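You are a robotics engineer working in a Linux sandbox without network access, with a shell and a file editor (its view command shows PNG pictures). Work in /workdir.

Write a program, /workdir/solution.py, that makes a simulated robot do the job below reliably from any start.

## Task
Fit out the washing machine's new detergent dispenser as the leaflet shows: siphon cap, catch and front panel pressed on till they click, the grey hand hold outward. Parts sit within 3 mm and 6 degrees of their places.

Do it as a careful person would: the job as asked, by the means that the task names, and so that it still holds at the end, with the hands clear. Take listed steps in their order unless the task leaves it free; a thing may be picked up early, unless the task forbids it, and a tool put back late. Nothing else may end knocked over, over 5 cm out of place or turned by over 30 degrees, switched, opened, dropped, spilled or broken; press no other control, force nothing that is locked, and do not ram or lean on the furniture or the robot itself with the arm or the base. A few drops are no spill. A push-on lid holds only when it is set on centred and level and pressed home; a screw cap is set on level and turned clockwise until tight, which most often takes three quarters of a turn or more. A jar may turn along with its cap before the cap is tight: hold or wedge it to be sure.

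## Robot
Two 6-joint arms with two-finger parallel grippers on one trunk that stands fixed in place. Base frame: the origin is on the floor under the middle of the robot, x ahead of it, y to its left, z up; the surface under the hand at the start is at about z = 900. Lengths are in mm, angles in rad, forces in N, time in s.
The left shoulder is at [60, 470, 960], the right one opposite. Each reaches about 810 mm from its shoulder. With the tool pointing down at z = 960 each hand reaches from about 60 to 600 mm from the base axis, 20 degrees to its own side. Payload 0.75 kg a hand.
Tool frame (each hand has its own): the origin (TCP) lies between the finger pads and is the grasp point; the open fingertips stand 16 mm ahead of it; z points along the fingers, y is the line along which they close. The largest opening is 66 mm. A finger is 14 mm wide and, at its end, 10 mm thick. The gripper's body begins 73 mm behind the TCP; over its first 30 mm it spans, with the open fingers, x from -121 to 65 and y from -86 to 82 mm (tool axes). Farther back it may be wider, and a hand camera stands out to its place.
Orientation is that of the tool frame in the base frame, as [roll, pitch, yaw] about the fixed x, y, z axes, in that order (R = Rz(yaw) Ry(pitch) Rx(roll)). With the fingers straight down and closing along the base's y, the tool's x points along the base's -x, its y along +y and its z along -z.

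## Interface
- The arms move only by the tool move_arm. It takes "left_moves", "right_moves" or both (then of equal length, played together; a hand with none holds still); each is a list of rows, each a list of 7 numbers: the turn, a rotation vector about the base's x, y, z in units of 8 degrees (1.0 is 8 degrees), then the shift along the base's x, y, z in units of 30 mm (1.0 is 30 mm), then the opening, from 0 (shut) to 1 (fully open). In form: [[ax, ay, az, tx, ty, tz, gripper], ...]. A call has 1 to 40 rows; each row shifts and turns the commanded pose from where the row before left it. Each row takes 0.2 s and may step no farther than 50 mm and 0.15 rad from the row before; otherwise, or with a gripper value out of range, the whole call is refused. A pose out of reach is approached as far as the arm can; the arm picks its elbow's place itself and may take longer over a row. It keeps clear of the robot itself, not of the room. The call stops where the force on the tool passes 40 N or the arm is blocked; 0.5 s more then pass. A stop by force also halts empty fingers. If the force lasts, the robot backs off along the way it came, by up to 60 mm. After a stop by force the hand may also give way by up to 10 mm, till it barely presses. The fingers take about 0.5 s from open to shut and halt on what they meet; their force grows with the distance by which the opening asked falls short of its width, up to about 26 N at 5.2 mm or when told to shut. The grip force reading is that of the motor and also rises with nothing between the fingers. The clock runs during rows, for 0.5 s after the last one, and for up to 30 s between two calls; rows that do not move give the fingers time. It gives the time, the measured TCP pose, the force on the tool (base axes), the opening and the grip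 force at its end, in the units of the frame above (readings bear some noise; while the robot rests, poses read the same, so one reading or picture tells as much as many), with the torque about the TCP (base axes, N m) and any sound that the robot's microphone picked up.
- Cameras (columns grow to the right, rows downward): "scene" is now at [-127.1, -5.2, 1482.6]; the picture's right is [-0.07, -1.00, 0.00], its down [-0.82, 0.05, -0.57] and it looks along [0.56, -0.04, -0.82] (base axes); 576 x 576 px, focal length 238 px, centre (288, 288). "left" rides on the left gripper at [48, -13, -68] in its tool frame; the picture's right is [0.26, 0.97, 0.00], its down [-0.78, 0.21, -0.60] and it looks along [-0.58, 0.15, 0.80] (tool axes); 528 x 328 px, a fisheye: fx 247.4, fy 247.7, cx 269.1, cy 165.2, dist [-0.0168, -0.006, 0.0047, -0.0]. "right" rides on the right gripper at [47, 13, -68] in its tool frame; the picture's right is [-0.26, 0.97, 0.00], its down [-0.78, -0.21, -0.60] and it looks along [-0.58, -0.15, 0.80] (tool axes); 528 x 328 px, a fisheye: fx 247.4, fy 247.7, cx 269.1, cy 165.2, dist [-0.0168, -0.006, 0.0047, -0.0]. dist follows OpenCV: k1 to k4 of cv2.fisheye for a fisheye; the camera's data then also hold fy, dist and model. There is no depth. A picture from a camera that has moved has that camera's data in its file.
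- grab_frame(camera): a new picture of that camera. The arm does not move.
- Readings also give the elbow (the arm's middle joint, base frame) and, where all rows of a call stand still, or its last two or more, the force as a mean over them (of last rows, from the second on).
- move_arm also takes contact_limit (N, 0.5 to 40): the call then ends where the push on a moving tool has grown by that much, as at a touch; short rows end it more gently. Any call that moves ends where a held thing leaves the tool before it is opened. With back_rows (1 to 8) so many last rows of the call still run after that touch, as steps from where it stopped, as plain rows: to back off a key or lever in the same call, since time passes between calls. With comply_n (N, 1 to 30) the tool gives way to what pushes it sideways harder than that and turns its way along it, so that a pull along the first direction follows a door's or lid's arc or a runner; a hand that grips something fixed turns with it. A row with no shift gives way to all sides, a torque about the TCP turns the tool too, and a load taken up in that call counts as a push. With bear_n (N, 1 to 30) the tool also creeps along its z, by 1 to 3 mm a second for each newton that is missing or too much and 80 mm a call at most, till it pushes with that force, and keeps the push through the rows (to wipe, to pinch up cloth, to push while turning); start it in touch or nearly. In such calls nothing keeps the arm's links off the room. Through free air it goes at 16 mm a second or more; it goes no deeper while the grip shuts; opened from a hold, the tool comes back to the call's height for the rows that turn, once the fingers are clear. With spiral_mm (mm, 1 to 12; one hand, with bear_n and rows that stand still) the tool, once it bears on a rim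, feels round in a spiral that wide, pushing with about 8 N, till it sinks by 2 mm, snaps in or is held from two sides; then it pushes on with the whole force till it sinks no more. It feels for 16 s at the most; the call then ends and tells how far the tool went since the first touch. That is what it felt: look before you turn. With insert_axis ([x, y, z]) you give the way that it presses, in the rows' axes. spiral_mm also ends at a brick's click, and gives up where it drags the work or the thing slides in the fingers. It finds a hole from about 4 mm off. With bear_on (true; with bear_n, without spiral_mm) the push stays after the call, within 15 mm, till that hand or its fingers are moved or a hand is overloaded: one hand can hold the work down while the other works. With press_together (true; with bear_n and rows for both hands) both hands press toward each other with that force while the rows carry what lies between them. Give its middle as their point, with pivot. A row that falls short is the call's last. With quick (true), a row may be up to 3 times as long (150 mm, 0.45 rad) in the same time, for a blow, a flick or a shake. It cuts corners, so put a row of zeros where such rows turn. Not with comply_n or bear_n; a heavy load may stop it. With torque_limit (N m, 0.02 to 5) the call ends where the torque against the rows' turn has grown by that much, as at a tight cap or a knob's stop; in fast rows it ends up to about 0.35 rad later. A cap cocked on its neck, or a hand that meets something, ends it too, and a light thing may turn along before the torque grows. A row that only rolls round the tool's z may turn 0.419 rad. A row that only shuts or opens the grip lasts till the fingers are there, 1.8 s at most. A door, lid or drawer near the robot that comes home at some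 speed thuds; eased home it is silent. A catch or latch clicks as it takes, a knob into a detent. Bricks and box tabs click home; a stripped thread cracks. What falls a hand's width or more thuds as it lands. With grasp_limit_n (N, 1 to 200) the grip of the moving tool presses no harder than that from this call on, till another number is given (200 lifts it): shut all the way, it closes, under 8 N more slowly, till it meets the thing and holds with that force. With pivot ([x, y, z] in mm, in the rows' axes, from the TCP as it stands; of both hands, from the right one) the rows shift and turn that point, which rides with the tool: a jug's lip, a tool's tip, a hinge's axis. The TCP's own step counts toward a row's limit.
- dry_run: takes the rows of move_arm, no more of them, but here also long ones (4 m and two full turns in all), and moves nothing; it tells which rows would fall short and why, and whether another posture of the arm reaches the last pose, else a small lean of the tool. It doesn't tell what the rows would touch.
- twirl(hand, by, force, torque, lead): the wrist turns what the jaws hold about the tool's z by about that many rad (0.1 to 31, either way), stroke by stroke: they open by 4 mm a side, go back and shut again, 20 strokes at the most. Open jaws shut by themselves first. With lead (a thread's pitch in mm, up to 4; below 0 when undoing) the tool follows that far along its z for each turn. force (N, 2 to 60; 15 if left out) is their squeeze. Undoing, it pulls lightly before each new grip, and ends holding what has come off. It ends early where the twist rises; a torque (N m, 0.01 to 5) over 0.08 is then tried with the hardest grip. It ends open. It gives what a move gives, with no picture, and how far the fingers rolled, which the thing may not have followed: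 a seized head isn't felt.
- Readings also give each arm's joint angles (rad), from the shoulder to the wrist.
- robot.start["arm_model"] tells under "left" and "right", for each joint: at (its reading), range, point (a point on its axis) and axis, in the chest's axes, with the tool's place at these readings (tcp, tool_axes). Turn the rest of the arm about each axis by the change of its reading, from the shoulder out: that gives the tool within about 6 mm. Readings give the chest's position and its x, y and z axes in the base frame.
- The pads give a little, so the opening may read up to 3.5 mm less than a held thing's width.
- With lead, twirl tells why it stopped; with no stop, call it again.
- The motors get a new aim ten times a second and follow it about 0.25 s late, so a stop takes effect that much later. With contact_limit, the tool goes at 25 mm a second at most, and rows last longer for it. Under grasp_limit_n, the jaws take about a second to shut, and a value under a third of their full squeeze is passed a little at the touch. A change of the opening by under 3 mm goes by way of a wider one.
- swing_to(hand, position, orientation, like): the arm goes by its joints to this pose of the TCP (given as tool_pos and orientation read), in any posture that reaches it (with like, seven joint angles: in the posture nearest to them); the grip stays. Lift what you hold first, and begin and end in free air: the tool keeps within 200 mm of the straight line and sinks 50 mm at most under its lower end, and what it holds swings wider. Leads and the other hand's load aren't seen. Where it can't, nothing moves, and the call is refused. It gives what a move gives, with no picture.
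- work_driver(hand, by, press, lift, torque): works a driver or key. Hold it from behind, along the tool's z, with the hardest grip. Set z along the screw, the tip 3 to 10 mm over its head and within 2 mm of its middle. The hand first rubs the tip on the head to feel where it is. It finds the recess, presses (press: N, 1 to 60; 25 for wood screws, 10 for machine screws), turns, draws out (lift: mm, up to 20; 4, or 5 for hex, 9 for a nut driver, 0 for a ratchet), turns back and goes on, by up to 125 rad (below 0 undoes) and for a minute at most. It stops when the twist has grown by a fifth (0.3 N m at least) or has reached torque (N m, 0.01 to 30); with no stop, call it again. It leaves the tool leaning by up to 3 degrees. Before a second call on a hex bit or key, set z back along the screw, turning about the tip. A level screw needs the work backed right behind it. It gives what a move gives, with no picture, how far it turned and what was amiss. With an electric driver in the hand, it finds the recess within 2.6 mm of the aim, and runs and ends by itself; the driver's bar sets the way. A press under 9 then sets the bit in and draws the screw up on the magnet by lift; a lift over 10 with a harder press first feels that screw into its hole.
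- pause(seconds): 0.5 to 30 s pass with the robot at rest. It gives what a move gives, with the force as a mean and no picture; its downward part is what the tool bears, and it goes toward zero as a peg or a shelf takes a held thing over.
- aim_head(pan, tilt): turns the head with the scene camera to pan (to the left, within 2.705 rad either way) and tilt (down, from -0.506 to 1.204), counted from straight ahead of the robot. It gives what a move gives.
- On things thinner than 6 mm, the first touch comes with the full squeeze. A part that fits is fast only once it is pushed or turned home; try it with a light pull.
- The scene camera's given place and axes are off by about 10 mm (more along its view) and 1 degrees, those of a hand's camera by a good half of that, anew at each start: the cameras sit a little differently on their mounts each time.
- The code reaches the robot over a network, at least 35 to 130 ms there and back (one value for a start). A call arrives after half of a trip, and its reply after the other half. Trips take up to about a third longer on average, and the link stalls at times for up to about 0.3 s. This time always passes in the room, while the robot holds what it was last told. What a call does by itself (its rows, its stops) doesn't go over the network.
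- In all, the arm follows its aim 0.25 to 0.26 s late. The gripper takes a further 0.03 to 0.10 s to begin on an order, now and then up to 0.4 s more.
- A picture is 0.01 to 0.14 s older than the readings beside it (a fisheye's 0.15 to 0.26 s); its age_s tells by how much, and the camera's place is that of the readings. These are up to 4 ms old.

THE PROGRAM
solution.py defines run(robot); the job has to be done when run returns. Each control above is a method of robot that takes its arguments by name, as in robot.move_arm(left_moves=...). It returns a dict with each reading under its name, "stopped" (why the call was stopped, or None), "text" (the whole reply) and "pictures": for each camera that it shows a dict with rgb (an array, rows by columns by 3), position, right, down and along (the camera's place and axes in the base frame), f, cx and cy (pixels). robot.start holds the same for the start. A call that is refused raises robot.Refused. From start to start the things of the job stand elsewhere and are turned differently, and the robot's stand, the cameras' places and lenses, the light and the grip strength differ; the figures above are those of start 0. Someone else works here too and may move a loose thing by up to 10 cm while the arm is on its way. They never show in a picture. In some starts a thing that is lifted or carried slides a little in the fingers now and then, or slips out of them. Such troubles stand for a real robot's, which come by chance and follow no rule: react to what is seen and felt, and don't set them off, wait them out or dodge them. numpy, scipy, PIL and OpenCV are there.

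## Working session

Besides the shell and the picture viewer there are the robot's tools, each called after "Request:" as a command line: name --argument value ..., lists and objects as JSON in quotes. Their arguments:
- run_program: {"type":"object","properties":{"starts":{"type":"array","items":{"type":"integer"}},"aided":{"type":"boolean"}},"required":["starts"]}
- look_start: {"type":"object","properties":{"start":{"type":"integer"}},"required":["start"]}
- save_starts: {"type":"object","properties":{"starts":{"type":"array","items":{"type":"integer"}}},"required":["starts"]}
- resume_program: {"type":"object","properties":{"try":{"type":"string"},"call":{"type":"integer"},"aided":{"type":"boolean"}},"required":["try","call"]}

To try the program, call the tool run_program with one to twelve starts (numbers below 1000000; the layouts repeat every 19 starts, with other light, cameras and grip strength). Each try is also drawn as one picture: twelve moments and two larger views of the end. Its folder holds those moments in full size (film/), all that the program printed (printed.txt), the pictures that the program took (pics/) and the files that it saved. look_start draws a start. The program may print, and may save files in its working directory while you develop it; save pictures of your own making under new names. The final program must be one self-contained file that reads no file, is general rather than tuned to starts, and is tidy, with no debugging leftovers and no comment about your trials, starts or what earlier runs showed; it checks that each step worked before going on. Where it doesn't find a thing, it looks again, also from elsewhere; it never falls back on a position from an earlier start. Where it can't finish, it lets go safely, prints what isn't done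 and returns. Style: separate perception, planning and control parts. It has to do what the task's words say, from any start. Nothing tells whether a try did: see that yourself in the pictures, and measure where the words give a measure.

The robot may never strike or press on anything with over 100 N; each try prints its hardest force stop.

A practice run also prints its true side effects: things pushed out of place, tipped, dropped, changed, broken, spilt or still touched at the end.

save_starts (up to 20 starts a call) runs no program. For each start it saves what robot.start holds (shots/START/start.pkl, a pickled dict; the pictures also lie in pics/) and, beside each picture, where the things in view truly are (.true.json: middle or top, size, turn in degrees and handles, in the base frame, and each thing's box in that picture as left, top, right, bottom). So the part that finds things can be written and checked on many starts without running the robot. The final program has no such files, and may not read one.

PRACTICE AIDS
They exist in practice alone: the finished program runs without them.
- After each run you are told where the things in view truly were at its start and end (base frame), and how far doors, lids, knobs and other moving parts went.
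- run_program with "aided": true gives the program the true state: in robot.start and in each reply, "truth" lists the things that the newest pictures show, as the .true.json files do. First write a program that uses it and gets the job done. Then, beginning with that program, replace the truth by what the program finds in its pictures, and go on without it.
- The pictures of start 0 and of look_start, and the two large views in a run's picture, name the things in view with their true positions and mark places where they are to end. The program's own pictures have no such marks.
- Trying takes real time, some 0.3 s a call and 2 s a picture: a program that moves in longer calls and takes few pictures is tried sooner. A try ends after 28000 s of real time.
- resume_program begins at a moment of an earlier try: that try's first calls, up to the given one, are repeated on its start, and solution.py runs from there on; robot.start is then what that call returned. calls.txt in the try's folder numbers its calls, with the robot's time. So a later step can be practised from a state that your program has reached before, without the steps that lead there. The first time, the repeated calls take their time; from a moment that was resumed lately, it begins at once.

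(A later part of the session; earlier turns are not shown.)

```bash
cd /workdir && ls && ls src dev runs && wc -l src/*.py && cat src/a_geometry.py src/b_robot.py src/c_things.py
```

```text
dev
old
pics
runs
shots
solution.py
src
start0
view
dev:
_all.py
ba.py
ba2.py
build.py
c1.py
core.py
crop.py
d1.py
d2.py
d3.py
d4.py
dfit.pkl
disp_ba2.pkl
disp_views.pkl
f1.py
g1.py
g10.py
g11.py
g12.py
g13.py
g14.py
g2.py
g3.py
g4.py
g5.py
g6.py
g7.py
g8.py
g9.py
geo0.py
harness.py
job1.py
job1r.py
job2r.py
job3.py
job4.py
job5.py
job6.py
k1.py
k2.py
m1.py
m2.py
m3.py
maps.py
p1.py
p2.py
par.sh
parts.py
poses.pkl
rel.py
replay.py
s1.py
sheet.py
summ.py
t1.py
t2.py
tab.py
tools.py
v1.py
vis0.py
xlib.py
xparts.py
z1.py

runs:
002_start1
003_start0
004_start6
005_start3
006_start0
006_start5
007_start0
007_start1
007_start10
007_start11
007_start13
007_start14
007_start17
007_start18
007_start2
007_start5
007_start7
007_start9
008_start1
009_start20
009_start36
010_start1
011_start29
011_start8
012_start1
013_start1
014_start0
014_start1

src:
a_geometry.py
b_robot.py
c_things.py
d_pictures.py
e_world.py
f_counter.py
g_motion.py
h_task.py
i_arms.py
j_skills.py
k_hands.py
l_job.py
  253 src/a_geometry.py
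  126 src/b_robot.py
   63 src/c_things.py
  241 src/d_pictures.py
  339 src/e_world.py
   45 src/f_counter.py
  136 src/g_motion.py
  284 src/h_task.py
  119 src/i_arms.py
  114 src/j_skills.py
  175 src/k_hands.py
   30 src/l_job.py
 1925 total
"""Fit out a detergent dispenser with its flap, siphon cap, cover, catch and front panel.

Lengths are in mm and angles in rad. A pose is a 4 x 4 matrix, in the base frame
unless its name says otherwise; a step is a shift and a rotation vector. The file
has four parts: geometry, perception, planning and control.
"""
import functools
import itertools
from dataclasses import dataclass, replace

import cv2
import numpy as np
from scipy.ndimage import distance_transform_edt
from scipy.sparse.csgraph import dijkstra
from scipy.spatial import ConvexHull
from scipy.spatial.transform import Rotation

# =============================================================================
# Geometry: poses and shapes
# =============================================================================
X, Y, Z = np.eye(3)
DEG = np.pi / 180
COUNTER = 900.0


def turn(vector):
    return cv2.Rodrigues(np.asarray(vector, float))[0]


def pose(position=(0, 0, 0), rotation=np.eye(3)):
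    position = np.asarray(position, float)
    result = np.zeros(np.broadcast_shapes(position.shape[:-1], rotation.shape[:-2]) + (4, 4))
    result[..., :3, :3], result[..., :3, 3], result[..., 3, 3] = rotation, position, 1
    return result


def about(axis, angle):
    """Rotation matrices about a unit axis, for any array of angles."""
    angle = np.asarray(angle, float)[..., None, None]
    cross = np.cross(np.eye(3), axis)
    return np.eye(3) + np.sin(angle) * cross + (1 - np.cos(angle)) * (cross @ cross)


def on_counter(x, y, yaw):
    x, y, yaw = np.broadcast_arrays(x, y, yaw)
    return pose(np.stack([x, y, np.full(x.shape, COUNTER)], -1), about(Z, yaw))


def inverse(frame):
    back = np.swapaxes(frame[..., :3, :3], -1, -2)
    return pose(-(back @ frame[..., :3, 3:])[..., 0], back)


def apply(frame, points):
    """Points (a single one, or rows of them) carried by one frame or by many."""
    points = np.asarray(points, float)
    origin = frame[..., :3, 3] if points.ndim == 1 else frame[..., None, :3, 3]
    return points @ np.swapaxes(frame[..., :3, :3], -1, -2) + origin


def nudged(frame, step):
    """The frame shifted by step[:3] and turned about its own origin by step[3:]."""
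    return pose(frame[:3, 3] + step[:3], turn(step[3:]) @ frame[:3, :3])


def step_between(start, end):
    rotation = Rotation.from_matrix(end[:3, :3] @ start[:3, :3].T)
    return np.r_[end[:3, 3] - start[:3, 3], rotation.as_rotvec()]


def between(start, end, count):
    """So many poses on the straight way from start to end, both included."""
    step = step_between(start, end)
    return np.array([nudged(start, step * share) for share in np.linspace(0, 1, count)])


def shifted(frame, shift):
    return pose(frame[..., :3, 3] + shift, frame[..., :3, :3])


def yaw_of(frame):
    return np.arctan2(frame[..., 1, 0], frame[..., 0, 0])


def wrapped(angle):
    return (angle + np.pi) % (2 * np.pi) - np.pi


def length(vectors):
    return np.sqrt((vectors * vectors).sum(-1))


def unit(vectors):
    return vectors / (length(vectors)[..., None] + 1e-12)


def spread(shift, angle):
    """Covariance of a pose from the standard deviations of its shift and turn."""
    return np.diag(np.r_[np.broadcast_to(shift, 3), np.broadcast_to(angle, 3)] ** 2)


def levered_spread(covariance, lever):
    """The covariance of a pose that rides at the end of a lever on a pose with this one."""
    carry = np.eye(6)
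    carry[:3, 3:] = np.cross(lever, np.eye(3))
    return carry @ covariance @ carry.T


def turned_spread(covariance, frame):
    both = np.kron(np.eye(2), frame[:3, :3])
    return both @ covariance @ both.T


@dataclass
class Edges:
    """Points on the outlines of a shape, as one eye sees them."""
    point: np.ndarray
    tangent: np.ndarray
    inward: np.ndarray
    outermost: np.ndarray  # nothing of the shape lies behind it
    of_top: np.ndarray  # it bounds a face that looks up

    def __len__(self):
        return len(self.point)

    def __getitem__(self, chosen):
        return Edges(*(column[chosen] for column in vars(self).values()))


class Shape:
    """A union of boxes (x0, x1, y0, y1, z0, z1, rounding) and upright
    cylinders (x, y, radius, z0, z1, rounding)."""

    def __init__(self, boxes=(), cylinders=(), spacing=1.5):
        self.boxes = np.array(boxes, float).reshape(-1, 7)
        self.cylinders = np.array(cylinders, float).reshape(-1, 6)
        self.spacing = spacing
        self.low, self.high = self.boxes[:, 0:6:2], self.boxes[:, 1:6:2]
        rows = [edge for box in self.boxes for edge in self._box_edges(box)]
        rows += [edge for cylinder in self.cylinders for edge in self._rims(cylinder)]
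        point, tangent, first, second, rounding = (np.concatenate(a) for a in zip(*rows))
        keep = np.all([self.distance(point + 0.3 * (a * first + b * second)) > 0
                       for a, b in ((1, -1), (-1, 1), (1, 1))], axis=0)
        self.point, self.tangent, self.first, self.second, self.rounding = (
            a[keep] for a in (point, tangent, first, second, rounding))
        self.bounds = np.array([self.point.min(0), self.point.max(0)])
        self.middle = self.bounds.mean(0)
        self.radius = length(self.bounds[1] - self.middle)
        self.corners = np.array(list(itertools.product(*self.bounds.T)))
        self.outline = self.point[ConvexHull(self.point).vertices]
        self.balls = np.pad(self.samples(int(12 + self.radius / 2)), ((0, 0), (0, 1)))

    def _stations(self, start, end):
        count = max(1, round((end - start) / self.spacing))
        return start + (np.arange(count) + 0.5) * (end - start) / count

    def _box_edges(self, box):
        limits, rounding = box[:6].reshape(3, 2), box[6]
        for along, (a, b) in enumerate(((1, 2), (2, 0), (0, 1))):
            stations = self._stations(limits[along, 0] + rounding, limits[along, 1] - rounding)
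            for i, j in itertools.product((0, 1), repeat=2):
                point = np.zeros((len(stations), 3))
                point[:, along], point[:, a], point[:, b] = stations, limits[a, i], limits[b, j]
                axes = np.eye(3)[[along, a, b]] * [[1], [2 * i - 1], [2 * j - 1]]
                yield (point, *(np.tile(axis, (len(point), 1)) for axis in axes),
                       np.full(len(point), rounding))

    def _rims(self, cylinder):
        x, y, radius, bottom, top, rounding = cylinder
        angle = self._stations(0, 2 * np.pi * radius) / radius
        outward = np.c_[np.cos(angle), np.sin(angle), 0 * angle]
        for height, side in ((bottom, -1), (top, 1)):
            yield (outward * radius + (x, y, height), np.cross(Z, outward), outward,
                   np.tile(side * Z, (len(angle), 1)), np.full(len(angle), rounding))

    def samples(self, count, inset=0.0):
        """So many points on the edges, far apart, drawn into the shape by inset."""
        chosen, gap = [], length(self.point - self.middle)
        for _ in range(count):
            chosen.append(gap.argmax())
            distance = length(self.point - self.point[chosen[-1]])
            gap = np.minimum(gap, distance) if len(chosen) > 1 else distance
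        return (self.point - inset * (self.first + self.second))[chosen]

    def distance(self, points):
        """How far the points lie outside the shape (below zero inside)."""
        points = points[:, None]
        x, y, radius, bottom, top, _ = self.cylinders.T
        radial = np.hypot(points[..., 0] - x, points[..., 1] - y) - radius
        axial = np.maximum(bottom - points[..., 2], points[..., 2] - top)
        beyond = np.concatenate([np.maximum(self.low - points, points - self.high),
                                 np.stack([radial, axial, np.full_like(axial, -1e3)], -1)], 1)
        return (length(np.maximum(beyond, 0)) + np.minimum(beyond.max(-1), 0)).min(1)

    def crosses(self, starts, ends, margin=0.0):
        """Which of the straight lines from starts to ends pass through the shape."""
        ray = ends - starts
        ray[np.abs(ray) < 1e-9] = 1e-9
        a = (self.low - margin - starts[:, None]) / ray[:, None]
        b = (self.high + margin - starts[:, None]) / ray[:, None]
        enter, leave = np.minimum(a, b).max(-1), np.maximum(a, b).min(-1)
        crossed = (np.maximum(enter, 0) < np.minimum(leave, 1)).any(1)
        for x, y, radius, bottom, top, _ in self.cylinders:
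            offset, flat = starts[:, :2] - (x, y), ray[:, :2]
            caps = (np.array([bottom - margin, top + margin]) - starts[:, 2:]) / ray[:, 2:]
            first, last = np.maximum(caps.min(1), 0), np.minimum(caps.max(1), 1)
            nearest = np.clip(-(offset * flat).sum(1) / (flat * flat).sum(1), first, last)
            crossed |= (first < last) & (length(offset + nearest[:, None] * flat) < radius + margin)
        return crossed

    def _outlines(self, eye):
        """All outlines for an eye, hidden ones too, and beside each a point just outside."""
        sight = unit(eye - self.point)
        faces_1, faces_2 = (sight * self.first).sum(1) > 0, (sight * self.second).sum(1) > 0
        corner = self.first + self.second
        across = unit(np.cross(self.tangent, sight))
        across *= np.sign((across * corner).sum(1))[:, None]
        of_top = np.where(faces_1, self.first[:, 2], self.second[:, 2]) > 0.5
        columns = (self.point + self.rounding[:, None] * (across - corner), self.tangent, -across,
                   of_top, self.point + 0.2 * across)
        rows = [[column[faces_1 != faces_2] for column in columns]]
        for x, y, radius, bottom, top, rounding in self.cylinders:
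            height = self._stations(bottom + rounding, top - rounding)[:, None]
            bearing = np.arctan2(eye[1] - y, eye[0] - x)
            opening = np.arccos(min(1, radius / np.hypot(eye[0] - x, eye[1] - y)))
            for angle in (bearing - opening, bearing + opening):
                outward = np.array([np.cos(angle), np.sin(angle), 0]) + 0 * height
                side = outward * radius + (x, y, 0) + height * Z
                rows.append((side, Z + 0 * side, -outward, np.zeros(len(side), bool),
                             side + 0.2 * outward))
        return [np.concatenate(column) for column in zip(*rows)]

    def edges_from(self, eye):
        point, tangent, inward, of_top, beside = self._outlines(eye)
        behind = beside + unit(beside - eye) * 2 * self.radius
        edges = Edges(point, tangent, inward, ~self.crosses(beside, behind), of_top)
        return edges[~self.crosses(beside, eye + 0 * beside)]


class Hull:
    """The convex hull of some points."""

    def __init__(self, points):
        self.planes = np.unique(ConvexHull(points).equations.round(5), axis=0)

    def crosses(self, starts, ends, margin=0.0):
        normal, offset = self.planes[:, :3].T, self.planes[:, 3]
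        outside, rate = starts @ normal + offset - margin, (ends - starts) @ normal
        reach = -outside / np.where(np.abs(rate) < 1e-9, 1e-9, rate)
        enter = np.where(rate < 0, reach, 0).max(1)
        return np.maximum(enter, 0) < np.minimum(np.where(rate >= 0, reach, 1).min(1), 1)


# =============================================================================
# Geometry: the robot
# =============================================================================
HANDS = ("left", "right")
OTHER = {"left": "right", "right": "left"}
SHOULDER = {"left": np.array([60.0, 470.0, 960.0]), "right": np.array([60.0, -470.0, 960.0])}
UPPER_ARM, FOREARM, HAND_LENGTH = np.array([60.0, 0.0, 300.0]), 300.0, 200.0
JOINT_LOW = np.array([-1.6, -1.2, 0.50, -1.5, 0.30, -2.85])
JOINT_HIGH = np.array([1.6, 1.15, 2.85, 1.5, 2.10, 2.85])
FULLY_OPEN = 66.0
DOWN = np.diag([-1.0, 1.0, -1.0])
TIP_X = 2.7  # the middle of the fingertips, along the tool's x
PAD = np.array([2.0, 0.0, 9.0])  # where the fingers hold, in the tool frame


def chain(hand, joints):
    """Tool pose, elbow and wrist for one set of joint angles or for many."""
    q = np.moveaxis(np.asarray(joints, float), -1, 0)
    swing = about(Z, q[0])
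    elbow = SHOULDER[hand] + swing @ about(Y, q[1]) @ UPPER_ARM
    forearm = swing @ about(Y, q[1] + q[2])
    wrist = elbow + forearm[..., 2] * FOREARM
    rotation = forearm @ about(Z, q[3]) @ about(Y, q[4]) @ about(Z, q[5])
    return pose(wrist + rotation[..., 2] * HAND_LENGTH, rotation), elbow, wrist


def tool_at(hand, joints):
    return chain(hand, joints)[0]


def joints_for(hand, tool):
    """Elbow-up joint angles; for a pose out of reach the arm comes out straight."""
    wrist = tool[..., :3, 3] - tool[..., :3, 2] * HAND_LENGTH - SHOULDER[hand]
    upper, kink = length(UPPER_ARM), np.arctan2(UPPER_ARM[0], UPPER_ARM[2])
    cosine = (length(wrist) ** 2 - upper ** 2 - FOREARM ** 2) / (2 * upper * FOREARM)
    bend = np.arccos(np.clip(cosine, -1, 1))
    swing = np.arctan2(wrist[..., 1], wrist[..., 0])
    pitch = (np.arctan2(length(wrist[..., :2]), wrist[..., 2])
             - np.arctan2(FOREARM * np.sin(bend), upper + FOREARM * np.cos(bend)))
    rest = about(Y, -pitch - bend) @ about(Z, -swing) @ tool[..., :3, :3]
    return np.stack([swing, pitch - kink, bend + kink,
                     np.arctan2(rest[..., 1, 2], rest[..., 0, 2]),
                     np.arccos(np.clip(rest[..., 2, 2], -1, 1)),
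                     np.arctan2(rest[..., 2, 1], -rest[..., 2, 0])], -1)


def room_in(joints):
    """How far the joint nearest to the end of its working range is from it."""
    return np.minimum(joints - JOINT_LOW, JOINT_HIGH - joints).min(-1)


def jacobian(hand, joints):
    tools = tool_at(hand, joints + 1e-5 * np.eye(7, 6, -1))
    return np.array([step_between(tools[0], tool) for tool in tools[1:]]).T / 1e-5


def _finger_hulls():
    """One finger, with y counted outward from its pad."""
    wedge = [(x, y, 16) for x in (-4.85, 4.85) for y in (0, 2.3)]
    wedge += [(17, 5.4, -40), (16.3, 25, -39), (-26, 5.9, -45), (-26, 22, -45)]
    root = [(x, y, z) for x, z in ((17, -39), (-26, -44), (-33, -66), (17, -76), (-33, -76))
            for y in (0.097 * (16 - z), 27)]
    knuckle = [(14.5 + 10.5 * np.cos(a), y, 10.5 * np.sin(a) - 52)
               for a in np.arange(12) * np.pi / 6 for y in (6, 26.5)]
    return [Hull(np.array(points) + TIP_X * X) for points in (wedge, root, knuckle)]


FINGER = _finger_hulls()
HAND_BODY = Shape([(-45, 32, -88, 88, -108, -75, 0), (-123, -30, -30, 30, -130, -90, 0)],
                  [(0, 0, 42, -240, -100, 0)], spacing=20)


def hand_hides(points, eye, opening, margin, body=True):
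    """Which points a hand hides from an eye, all in its tool frame."""
    eye = eye + 0 * points
    hidden = HAND_BODY.crosses(points, eye, margin) if body else np.zeros(len(points), bool)
    for side, hull in itertools.product((-1, 1), FINGER):
        ends = [a * (1, side, 1) - opening / 2 * Y for a in (points, eye)]
        hidden |= hull.crosses(*ends, margin)
    return hidden


def finger_edges(opening):
    """The outlines of both fingers that their own camera sees."""
    rows = []
    for side in (-1, 1):
        corners = np.array([(4.85, 0, 16), (-4.85, 0, 16), (-26.06, 5.75, -45),
                            (4.85, 2.3, 16), (13.3, 19.09, -24.5)])
        corners = (corners + (TIP_X, opening / 2, 0)) * (1, side, 1)
        for a, b, inward, count in ((0, 1, -Z, 10), (3, 4, -side * Y, 40), (1, 2, X, 40)):
            share = (np.arange(count)[:, None] + 0.5) / count
            along = corners[b] - corners[a]
            rows.append((corners[a] + share * along, unit(along) + 0 * share, inward + 0 * share,
                         np.ones(count, bool), np.zeros(count, bool)))
    return Edges(*(np.concatenate(column) for column in zip(*rows)))


def hand_balls(opening):
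    """Balls (x, y, z, radius) that fill a hand, in its tool frame."""
    balls = []
    for z, radius in ((11, 5), (3, 5), (-5, 6), (-14, 7), (-26, 9), (-40, 12), (-58, 14)):
        front, back = max(7, 4.85 + 0.22 * (16 - z)), min(-7, -4.85 - 0.35 * (16 - z))
        y = opening / 2 + max(radius, 2.3 + 0.41 * (16 - max(z, -42)) - radius * 0.9)
        balls += [(x + TIP_X, side * y, z, radius) for side in (-1, 1)
                  for x in np.linspace(back + radius, front - radius, 2)]
    balls += [(x, y, -92, 22) for x in (-24, 12) for y in np.linspace(-68, 68, 5)]
    balls += [(46, 0, -90, 22), (-62, 0, -108, 28), (-98, 0, -108, 28)]
    balls += [(0, 0, z, 44) for z in (-135, -170, -205)]
    return np.array(balls, float)


def carried(frame, balls):
    """Balls (x, y, z, radius) carried by one frame or by many."""
    middles = apply(frame, balls[:, :3])
    return np.concatenate([middles, balls[:, 3:] + 0 * middles[..., :1]], -1)


def arm_balls(hand, joints, tool_balls):
    """Balls that fill an arm and what its tool carries, for each set of joint angles."""
    tool, elbow, wrist = chain(hand, joints)
    links = np.stack([a + (b - a) * share for a, b in ((SHOULDER[hand], elbow), (elbow, wrist))
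                      for share in (0.3, 0.45, 0.6, 0.8, 1.0)], -2)
    links = np.concatenate([links, np.full(links.shape[:-1] + (1,), 42.0)], -1)
    return np.concatenate([carried(tool, tool_balls), links], -2)


# =============================================================================
# Geometry: the things of the job
# =============================================================================
@dataclass(frozen=True, eq=False)
class Kind:
    """What is known of a thing beforehand. Its frame stands on the middle of its foot."""
    name: str
    colour: str
    shape: Shape
    holds: tuple = ()  # places for the pads: x, y, z and the way they close, in degrees from x
    width: float = 0.0  # between the pads
    turns: tuple = (0, 180)  # turns about its z, in degrees, that leave it the same
    seat: tuple = None  # its place in the dispenser's frame
    entry: float = 0.0  # how far over its seat it first meets the dispenser
    clicks: bool = False
    rest: float = 0.0  # how far over the counter it waits

    def __repr__(self):
        return self.name


def _dispenser_shape():
    boxes = [(-92, 118, -70, 70, 0.8, 4, 0), (-118, -91, -50, 50, 0.8, 6, 0)]
    boxes += [(x, x + 3.2, -70, 70, 1, 46, 0.5) for x in (-92, 114.8)]
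    boxes += [(-92, 118, y, y + 3.2, 1, 46, 0.5) for y in (-70, -14, 36.9, 66.8)]
    # Guide ribs for the flap, end ribs and ledges for the cover.
    boxes += [(x, x + 3, y, y + 7, 2, 44.8, 0) for x in (27.8, 35.1) for y in (-68.3, -19.4)]
    boxes += [(x, x + 2.5, y, y + 5, 2, 44.8, 0) for x in (-75.5, 9.2) for y in (-12, 33)]
    boxes += [(-74, 10, y, y + 4.8, 2, 34, 0) for y in (-12, 33.2)]
    # Block and post for the catch, tongue for the panel.
    boxes += [(77, 99, 39, 69, 2, 40, 0), (82, 94, 49.5, 57.5, 30, 51, 1.3),
              (-111, -105, -30, 30, 2, 35.5, 1.1)]
    return Shape(boxes, [(81, 13.4, 5.1, 2, 40.5, 1.7), (81, 13.4, 9.5, 2, 10, 0)], spacing=2.5)


DISPENSER = Kind(
    "dispenser", "white", _dispenser_shape(), turns=(0,), width=3,
    holds=(*((x, y, 38, 90) for x in (-55, -15, 60, 98) for y in (-68.5, -12.5)),
           *((x, 68.5, 38, 90) for x in (-55, -5, 45)), (-90.5, -40, 38, 0), (116.5, -40, 38, 0)))
FLAP = Kind(
    "flap", "blue", Shape([(-1.5, 1.5, -26, 26, 0, 40, 0.3), (-5, 5, -14, 14, 39.5, 60, 1.5)]),
    holds=((0, 0, 50, 0),), width=10, seat=(33, -40.3, 4), entry=42, rest=6)
CAP = Kind(
    "siphon cap", "blue", Shape(cylinders=[(0, 0, 9, 0, 52, 1.5)]),
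    holds=((0, 0, 41, 0),), width=18, turns=tuple(range(0, 360, 30)),
    seat=(81, 13.5, 10), entry=30.5, clicks=True)
COVER = Kind(
    "cover", "purple", Shape([(-40, 40, -23, 23, 0, 4, 0.8), (-16, 16, -5, 5, 1, 28, 2)]),
    holds=((0, 0, 17, 90),), width=10, seat=(-32, 13.4, 34), entry=12)
CATCH = Kind(
    "catch", "green", Shape([(-10.5, 10.5, -8.4, 8.4, 0, 18.5, 0.3), (-17, 17, -8, 8, 18.2, 22.3, 0.9)]),
    holds=((0, 0, 16, 90),), width=17, seat=(88, 53.5, 40), entry=11, clicks=True)
PANEL = Kind(
    "front panel", "white", Shape([(-9.5, 9.5, -80, 80, 0, 67.7, 0.7), (-16.5, -8, -49, 49, 44, 60, 2.5)],
                                  spacing=2.5),
    holds=((-3.5, 0, 53, 0),), width=26, turns=(0,), seat=(-108, 0, 6), entry=29.5, clicks=True)
STAND = Kind(
    "flap stand", "white", Shape([(-22, 22, -35, 35, 0, 6, 0.5), (2, 5, -29, 29, 1, 22, 0.3),
                                  (-5, -2, -29, 29, 1, 22, 0.3)]))
PARTS = (FLAP, CAP, COVER, CATCH, PANEL)  # in the leaflet's order
KINDS = (DISPENSER, PANEL, COVER, CATCH, CAP, FLAP)  # the plainest to see first
```

```bash
cd /workdir && cat src/d_pictures.py src/f_counter.py
```

```text
# =============================================================================
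# Perception: pictures
# =============================================================================
# For each colour, the mix of white-balanced red, green and blue that sets it off.
MIXES = {"blue": (-0.5, 0, 0.5), "green": (-0.45, 0.9, -0.45), "purple": (0, -0.9, 0.9),
         "white": (-1.36, 0, 1.8), "dark": (-0.3, -0.3, -0.3)}
WHITE_TINT = np.array([0.28, -0.03])  # white against the wood: blueness and greenness


def ramp(value, low, high):
    return np.clip((value - low) / (high - low), 0, 1)


class Picture:
    """One picture with its lens. Points are given in the camera's frame."""

    def __init__(self, name, data):
        self.name = name
        axes = np.array([data["right"], data["down"], data["along"]], float).T
        self.read_pose = pose(data["position"], Rotation.from_matrix(axes).as_matrix())
        self.focal = np.array([data["f"], data.get("fy", data["f"])])
        self.centre = np.array([data["cx"], data["cy"]])
        self.bend = data.get("dist")
        self.rgb = cv2.GaussianBlur(data["rgb"].astype(np.float32), (0, 0), 0.6)
        self.size = np.array(self.rgb.shape[1::-1])
        red, green, blue = np.moveaxis(np.log(self.rgb + 6), -1, 0)
        self.tint = np.stack([blue - red, green - (red + blue) / 2], -1)
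        self.shade = self.rgb.mean(-1)
        self.shade /= np.percentile(self.shade, 80)
        self.share, self.layers, self.used = {}, {}, False
        self.explained = np.zeros(self.shade.shape, bool)  # pixels of the job's own things

    def balance(self, wood):
        """Sort the pixels into colours, given the tint of the counter's wood."""
        u, v = np.moveaxis(self.tint - wood, -1, 0).astype(np.float32)
        lit = ramp(self.shade, 0.3, 0.45)
        plain, bluish = lit * (1 - ramp(np.abs(v), 0.08, 0.18)), ramp(np.abs(u), 0.07, 0.15)
        self.share = {"wood": plain * (1 - bluish),
                      "white": plain * bluish * (u > 0) * (1 - ramp(u, 0.5, 0.7)),
                      "blue": ramp(u, 0.5, 0.85) * ramp(v, -0.25, -0.15),
                      "green": ramp(v, 0.15, 0.4) * ramp(u, 0, 0.15),
                      "purple": ramp(-v, 0.12, 0.25) * ramp(u, 0.2, 0.35),
                      "cloth": ramp(-v, 0.12, 0.25) * (1 - ramp(u, 0.2, 0.35)),
                      "dark": 1 - lit}
        u, v = wood + WHITE_TINT
        around = cv2.GaussianBlur(self.rgb.mean(-1), (0, 0), 8) + 0.3 * np.percentile(self.rgb, 80)
        balanced = self.rgb * np.exp([u / 2, -v, -u / 2]) * 1.3 / around[..., None]
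        self.layers = {colour: np.dstack([balanced @ mix, self.shade]).astype(np.float32)
                       for colour, mix in MIXES.items()}

    def project(self, points):
        if self.bend is None:
            return points[..., :2] / np.maximum(points[..., 2:], 1) * self.focal + self.centre
        radius = length(points[..., :2]) + 1e-9
        angle = np.arctan2(radius, points[..., 2])
        angle = np.where(angle < 1.07, angle * np.polyval([*self.bend[::-1], 1], angle ** 2), 9)
        return points[..., :2] * (angle / radius)[..., None] * self.focal + self.centre

    def shows(self, pixels, border=3):
        return ((pixels >= border) & (pixels < self.size - 1 - border)).all(-1)

    def read(self, layer, pixels):
        """A layer's values at the nearest pixels."""
        column, row = np.moveaxis(np.clip(pixels + 0.5, 0, self.size - 1).astype(int), -1, 0)
        return layer[row, column]

    def cover(self, points, grow=0):
        """The pixels inside the hull of some points."""
        mask = np.zeros(self.shade.shape, np.uint8)
        pixels = self.project(points)
        pixels = pixels[self.shows(pixels, -300)]
        if len(pixels) > 2:
            cv2.fillConvexPoly(mask, cv2.convexHull(np.rint(pixels).astype(np.int32)), 1)
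        return cv2.dilate(mask, np.ones((2 * grow + 1, 2 * grow + 1))) > 0

    def filling(self, points, colour, ignored):
        """How well a colour fills the hull of some points, with bare wood all round it."""
        inside, around = self.cover(points), self.cover(points, 5) & ~self.cover(points, 1)
        inside, around = inside & ~ignored, around & ~ignored
        own, wood = self.share[colour], self.share["wood"]
        return own[inside].sum() / (inside.sum() + 1) + (wood - own)[around].sum() / (around.sum() + 1)


def hand_hold_agrees(picture, place, hidden):
    """Up to 1 if the panel, placed so, has its grey hand hold where the picture has it, and
    down to -1 if that is on the other side. hidden tells which points other things hide."""
    eye, vote = inverse(place)[:3, 3], 0.0
    for side in (-1, 1):
        facing = side * eye[0] > 0.3 * eye[2]
        if side * eye[0] < -0.12 * eye[2]:
            continue
        spots = ((13.5, 55), (9, 20)) if facing else ((13, 57), (0, 68))
        lines = apply(place, np.array([[(side * x, y, z) for y in range(-42, 43, 6)] for x, z in spots]))
        pixels = picture.project(lines)
        hold, white = picture.read(picture.shade, pixels)
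        telling = (picture.shows(pixels) & ~hidden(lines.reshape(-1, 3)).reshape(2, -1)).all(0)
        grey = ramp(-hold / (white + 0.01), -0.85, -0.65) * (1 - picture.read(picture.share["wood"], pixels[0]))
        vote -= side * (2 * grey - 1)[telling & (white > 0.3)].sum() / len(telling)
    return np.clip(vote, -1, 1)


class Probe:
    """Where the picture has edges, across each edge of a shape placed before the camera."""

    def __init__(self, picture, edges, colour, place, reach):
        points = apply(place, edges.point)
        pixels = picture.project(points)
        shown = picture.shows(pixels)
        edges, points, pixels = edges[shown], points[shown], pixels[shown]
        self.count = len(edges)
        if not self.count:
            return
        # How each pixel moves when its point moves along the camera's axes.
        flow = (picture.project(points[:, None] + 0.01 * np.eye(3)) - pixels[:, None]) / 0.01
        along, inward = (np.einsum("ij,ijk->ik", way @ place[:3, :3].T, flow)
                         for way in (edges.tangent, edges.inward))
        along = unit(along)
        across = along[:, ::-1] * (-1, 1)
        across *= np.where((across * inward).sum(1) < 0, -1, 1)[:, None]
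        by_shift = np.einsum("ijk,ik->ij", flow, across)
        # The last column lets all outlines swell or shrink a little, as blur makes them.
        self.slopes = np.c_[by_shift, np.cross(points - place[:3, 3], by_shift), np.ones(len(edges))]

        stations = np.arange(-reach - 1, reach + 1.1, 0.5)
        lines = pixels[:, None] + stations[:, None] * across[:, None]
        profile = sum(cv2.remap(picture.layers[colour], np.float32(lines + side * along[:, None]),
                                None, cv2.INTER_LINEAR, borderMode=cv2.BORDER_REPLICATE)
                      for side in (-1.5, 0, 1.5)) / 3
        tinted, shaded = np.moveaxis(profile[:, 2:] - profile[:, :-2], -1, 0)
        outermost, of_top = edges.outermost[:, None], edges.of_top[:, None]
        lit_top = of_top & (colour == "white")
        inner = np.where(lit_top, np.maximum(shaded, -0.3 * shaded), 0.6 * np.abs(shaded))
        rise = np.where(outermost, np.maximum(tinted, 0) + 0.3 * np.abs(shaded), inner)
        before, here, after = rise[:, :-2], rise[:, 1:-1], rise[:, 2:]
        peak = (here > before) & (here >= after)
        between_stations = 0.25 * (before - after) / np.minimum(before + after - 2 * here, -1e-6)
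        self.offsets = np.where(peak, stations[2:-2] + between_stations, 0)
        self.strength = np.where(peak, here ** 2 / (here ** 2 + 0.04 ** 2), 0)
        self.telling = edges.outermost | (edges.of_top & (colour == "white"))

    def likelihood(self, step, width):
        miss = self.offsets - (self.slopes @ step)[:, None]
        return self.strength * np.exp(-0.5 * (miss / width) ** 2)


@dataclass
class Match:
    """How well a shape fits a picture."""
    place: np.ndarray  # in the camera's frame
    covariance: np.ndarray
    quality: float  # about the share of its outlines that lie on edges of the picture
    surprise: float  # squared standard deviations from the guess
    count: int

    @property
    def merit(self):
        return self.quality - 0.002 * self.surprise


def fit_edges(picture, edges, colour, guess, prior, place, widths):
    """Draw a shape from place onto the picture's edges, looking ever less widely for them."""
    known = np.diag(np.full(7, 0.25 ** -2))
    known[:6, :6] = np.linalg.inv(prior)
    for width in widths:
        probe = Probe(picture, edges, colour, place, np.ceil(2.5 * width))
        if probe.count < 8:
            return Match(place, prior, 0, 0, 0)
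        step, strayed = np.zeros(7), np.r_[step_between(guess, place), 0]
        for _ in range(5):
            likelihood = probe.likelihood(step, width)
            total = likelihood.sum(1)
            weight = total / (total + 0.25) * np.where(probe.telling, 1, 0.4) / (2 * width ** 2)
            target = (likelihood * probe.offsets).sum(1) / (total + 1e-9)
            weighted = probe.slopes.T * weight
            information = weighted @ probe.slopes + known
            step = np.linalg.solve(information, weighted @ target - known @ strayed)
        place = nudged(place, step[:6])
    agreement = probe.likelihood(step, 1.0).max(1)[probe.telling]
    strayed = step_between(guess, place)
    return Match(place, np.linalg.inv(information)[:6, :6], agreement.sum() / (len(agreement) + 2),
                 strayed @ known[:6, :6] @ strayed, probe.count)


def match_shape(picture, edges_at, colour, guess, prior):
    """The best fit near a guess; edges_at gives the edges in sight for a place."""
    edges = edges_at(guess)
    if len(edges) < 8:
        return Match(guess, prior, 0, 0, 0)
    steps = np.random.default_rng(0).multivariate_normal(np.zeros(6), prior, 24)
    starts = np.array([guess] + [nudged(guess, 1.2 * step) for step in steps])
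    pixels = picture.project(apply(starts, edges.point[::max(1, len(edges) // 12)]))
    doubt = np.median(length(pixels[1:] - pixels[0]))
    few = edges[::len(edges) // 150 + 1]
    widths = (6, 3.5, 2, 1.2) if doubt > 5 else (3.5, 2, 1.2)
    rough = max((fit_edges(picture, few, colour, guess, prior, start, widths)
                 for start in starts[:int(np.clip(1.5 * doubt, 2, 25))]), key=lambda m: m.merit)
    return fit_edges(picture, edges_at(rough.place), colour, guess, prior, rough.place,
                     (1.5, 1, 0.8))


def likely_places(picture, from_base, kind, rest, area, ignored, count=3):
    """Places in an area of the counter where a thing, resting so, would cover its colour
    and little more. Pixels that are ignored tell nothing either way."""
    shape, own = kind.shape, picture.share[kind.colour] * ~ignored
    pace = np.clip(shape.radius / 14, 3, 8)
    spots = np.stack(np.meshgrid(*(np.arange(low, high, pace) for low, high in area),
                                 COUNTER + apply(rest, shape.middle)[2]), -1).reshape(-1, 3)
    pixels = picture.project(apply(from_base, spots))
    spots = spots[picture.shows(pixels) & (picture.read(own, pixels) > 0.4)]
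    if not len(spots):
        return []

    inside = apply(rest, shape.samples(36, inset=1.5 if kind.colour != "white" else 2.5))
    inside = inside[inside[:, 2] > 3 * kind.rest]
    corners = apply(rest, shape.corners)
    low, high = corners.min(0), corners.max(0)
    gap = 3 + 1.5 * np.median(length(apply(from_base, spots))) / picture.focal[0]
    ring = np.array([(x, y, z) for z in (0, high[2]) for x, y in itertools.product(
        *(np.linspace(a - gap, b + gap, 5) for a, b in zip(low[:2], high[:2])))
        if not (low[0] - gap < x < high[0] + gap and low[1] - gap < y < high[1] + gap)])
    inner = np.where(ignored, 0.3, own)
    outer = np.where(ignored, -0.1, 0.3 * picture.share["wood"] - own)

    yaws = np.arange(0, np.pi, max(5 * DEG, 1.5 * pace / length(high - low) * 2))
    scores = np.zeros((len(yaws), len(spots)))
    for score, yaw in zip(scores, yaws):
        places = from_base @ on_counter(spots[:, 0], spots[:, 1], yaw)
        pixels = picture.project(apply(places, inside))
        score += np.where(picture.shows(pixels), picture.read(inner, pixels), 0.3).mean(1)
        good = score > 0.45
        around = picture.read(outer, picture.project(apply(places[good], ring)))
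        score[good] += around.reshape(-1, 2, len(ring) // 2).max(1).mean(1)
    found = []
    while len(found) < count and scores.max() > 0.5:
        turned, at = np.unravel_index(scores.argmax(), scores.shape)
        found.append(on_counter(*spots[at, :2], yaws[turned]) @ rest)
        alike = np.abs(wrapped(2 * (yaws - yaws[turned]))) < 50 * DEG
        scores[np.ix_(alike | (len(kind.turns) > 2), length(spots - spots[at]) < 25)] = 0
    return found


class Counter:
    """Where the counter ends and what else stands on it, as a scene picture shows it.

    A thing can only be as high as the picture shows no wood along its upright."""
    PACE = 10.0
    LOW, HIGH = np.array([150, -1000, COUNTER]), np.array([900, 900, COUNTER + 450])
    LIP = 8.0  # the counter's front face makes it seem to reach this much nearer
    FLAT, LOW_THING, TALL_THING = 2, 9, 29  # heights, in cells

    def __init__(self, world, picture):
        from_base = inverse(world.camera("scene"))
        for kind in world.things:
            picture.explained |= picture.cover(
                apply(from_base @ world.place(kind), kind.shape.outline), 4)
        known = picture.explained
        wood, cloth = (cv2.medianBlur(np.float32(picture.share[colour]), 3)
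                       for colour in ("wood", "cloth"))
        plainly = cv2.erode(np.uint8((wood + cloth < 0.35) & ~known), np.ones((4, 4))) > 0
        wood, cloth = wood > 0.6, cloth > 0.6
        other = cv2.morphologyEx(np.uint8(~wood & ~cloth & ~known), cv2.MORPH_CLOSE, np.ones((7, 7)))
        other = cv2.morphologyEx(other, cv2.MORPH_OPEN, np.ones((4, 4))) > 0
        other &= (cv2.dilate(np.uint8(plainly), np.ones((25, 13))) > 0) & ~known

        axes = [np.arange(low, high, self.PACE) for low, high in zip(self.LOW, self.HIGH)]
        cells = np.stack(np.meshgrid(*axes, indexing="ij"), -1)
        pixels = picture.project(apply(from_base, cells))
        bare = picture.read(wood | known, pixels[:, np.abs(axes[1] + 100) < 300, 0]).mean(1)
        first = np.argmax((bare > 0.5)[:-7] & (np.convolve(bare, np.ones(8), "valid") > 4))
        self.edge = axes[0][first + 2] + self.LIP - self.PACE * (
            0.5 + np.minimum(2 * bare[max(first - 1, 0):first + 2], 1).sum())

        height = np.logical_and.accumulate(picture.read(other, pixels), axis=2).sum(2)
        tall = cv2.dilate(np.uint8(height > self.LOW_THING), np.ones((9, 9))) > 0
        height[tall & (height > self.FLAT)] = self.TALL_THING
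        height = np.maximum(height, self.FLAT * picture.read(cloth & ~known, pixels[:, :, 0]))
        height[axes[0] < self.edge + 30] = 0
        free = np.arange(len(axes[2])) >= height[..., None]
        self.room = distance_transform_edt(free, self.PACE) - self.PACE / 2

    def distance(self, points):
        """How far the points are from all that stands on the counter besides the job's things."""
        cell = np.clip(np.rint((points - self.LOW) / self.PACE), 0, np.array(self.room.shape) - 1)
        return self.room[tuple(np.moveaxis(cell.astype(int), -1, 0))]
```

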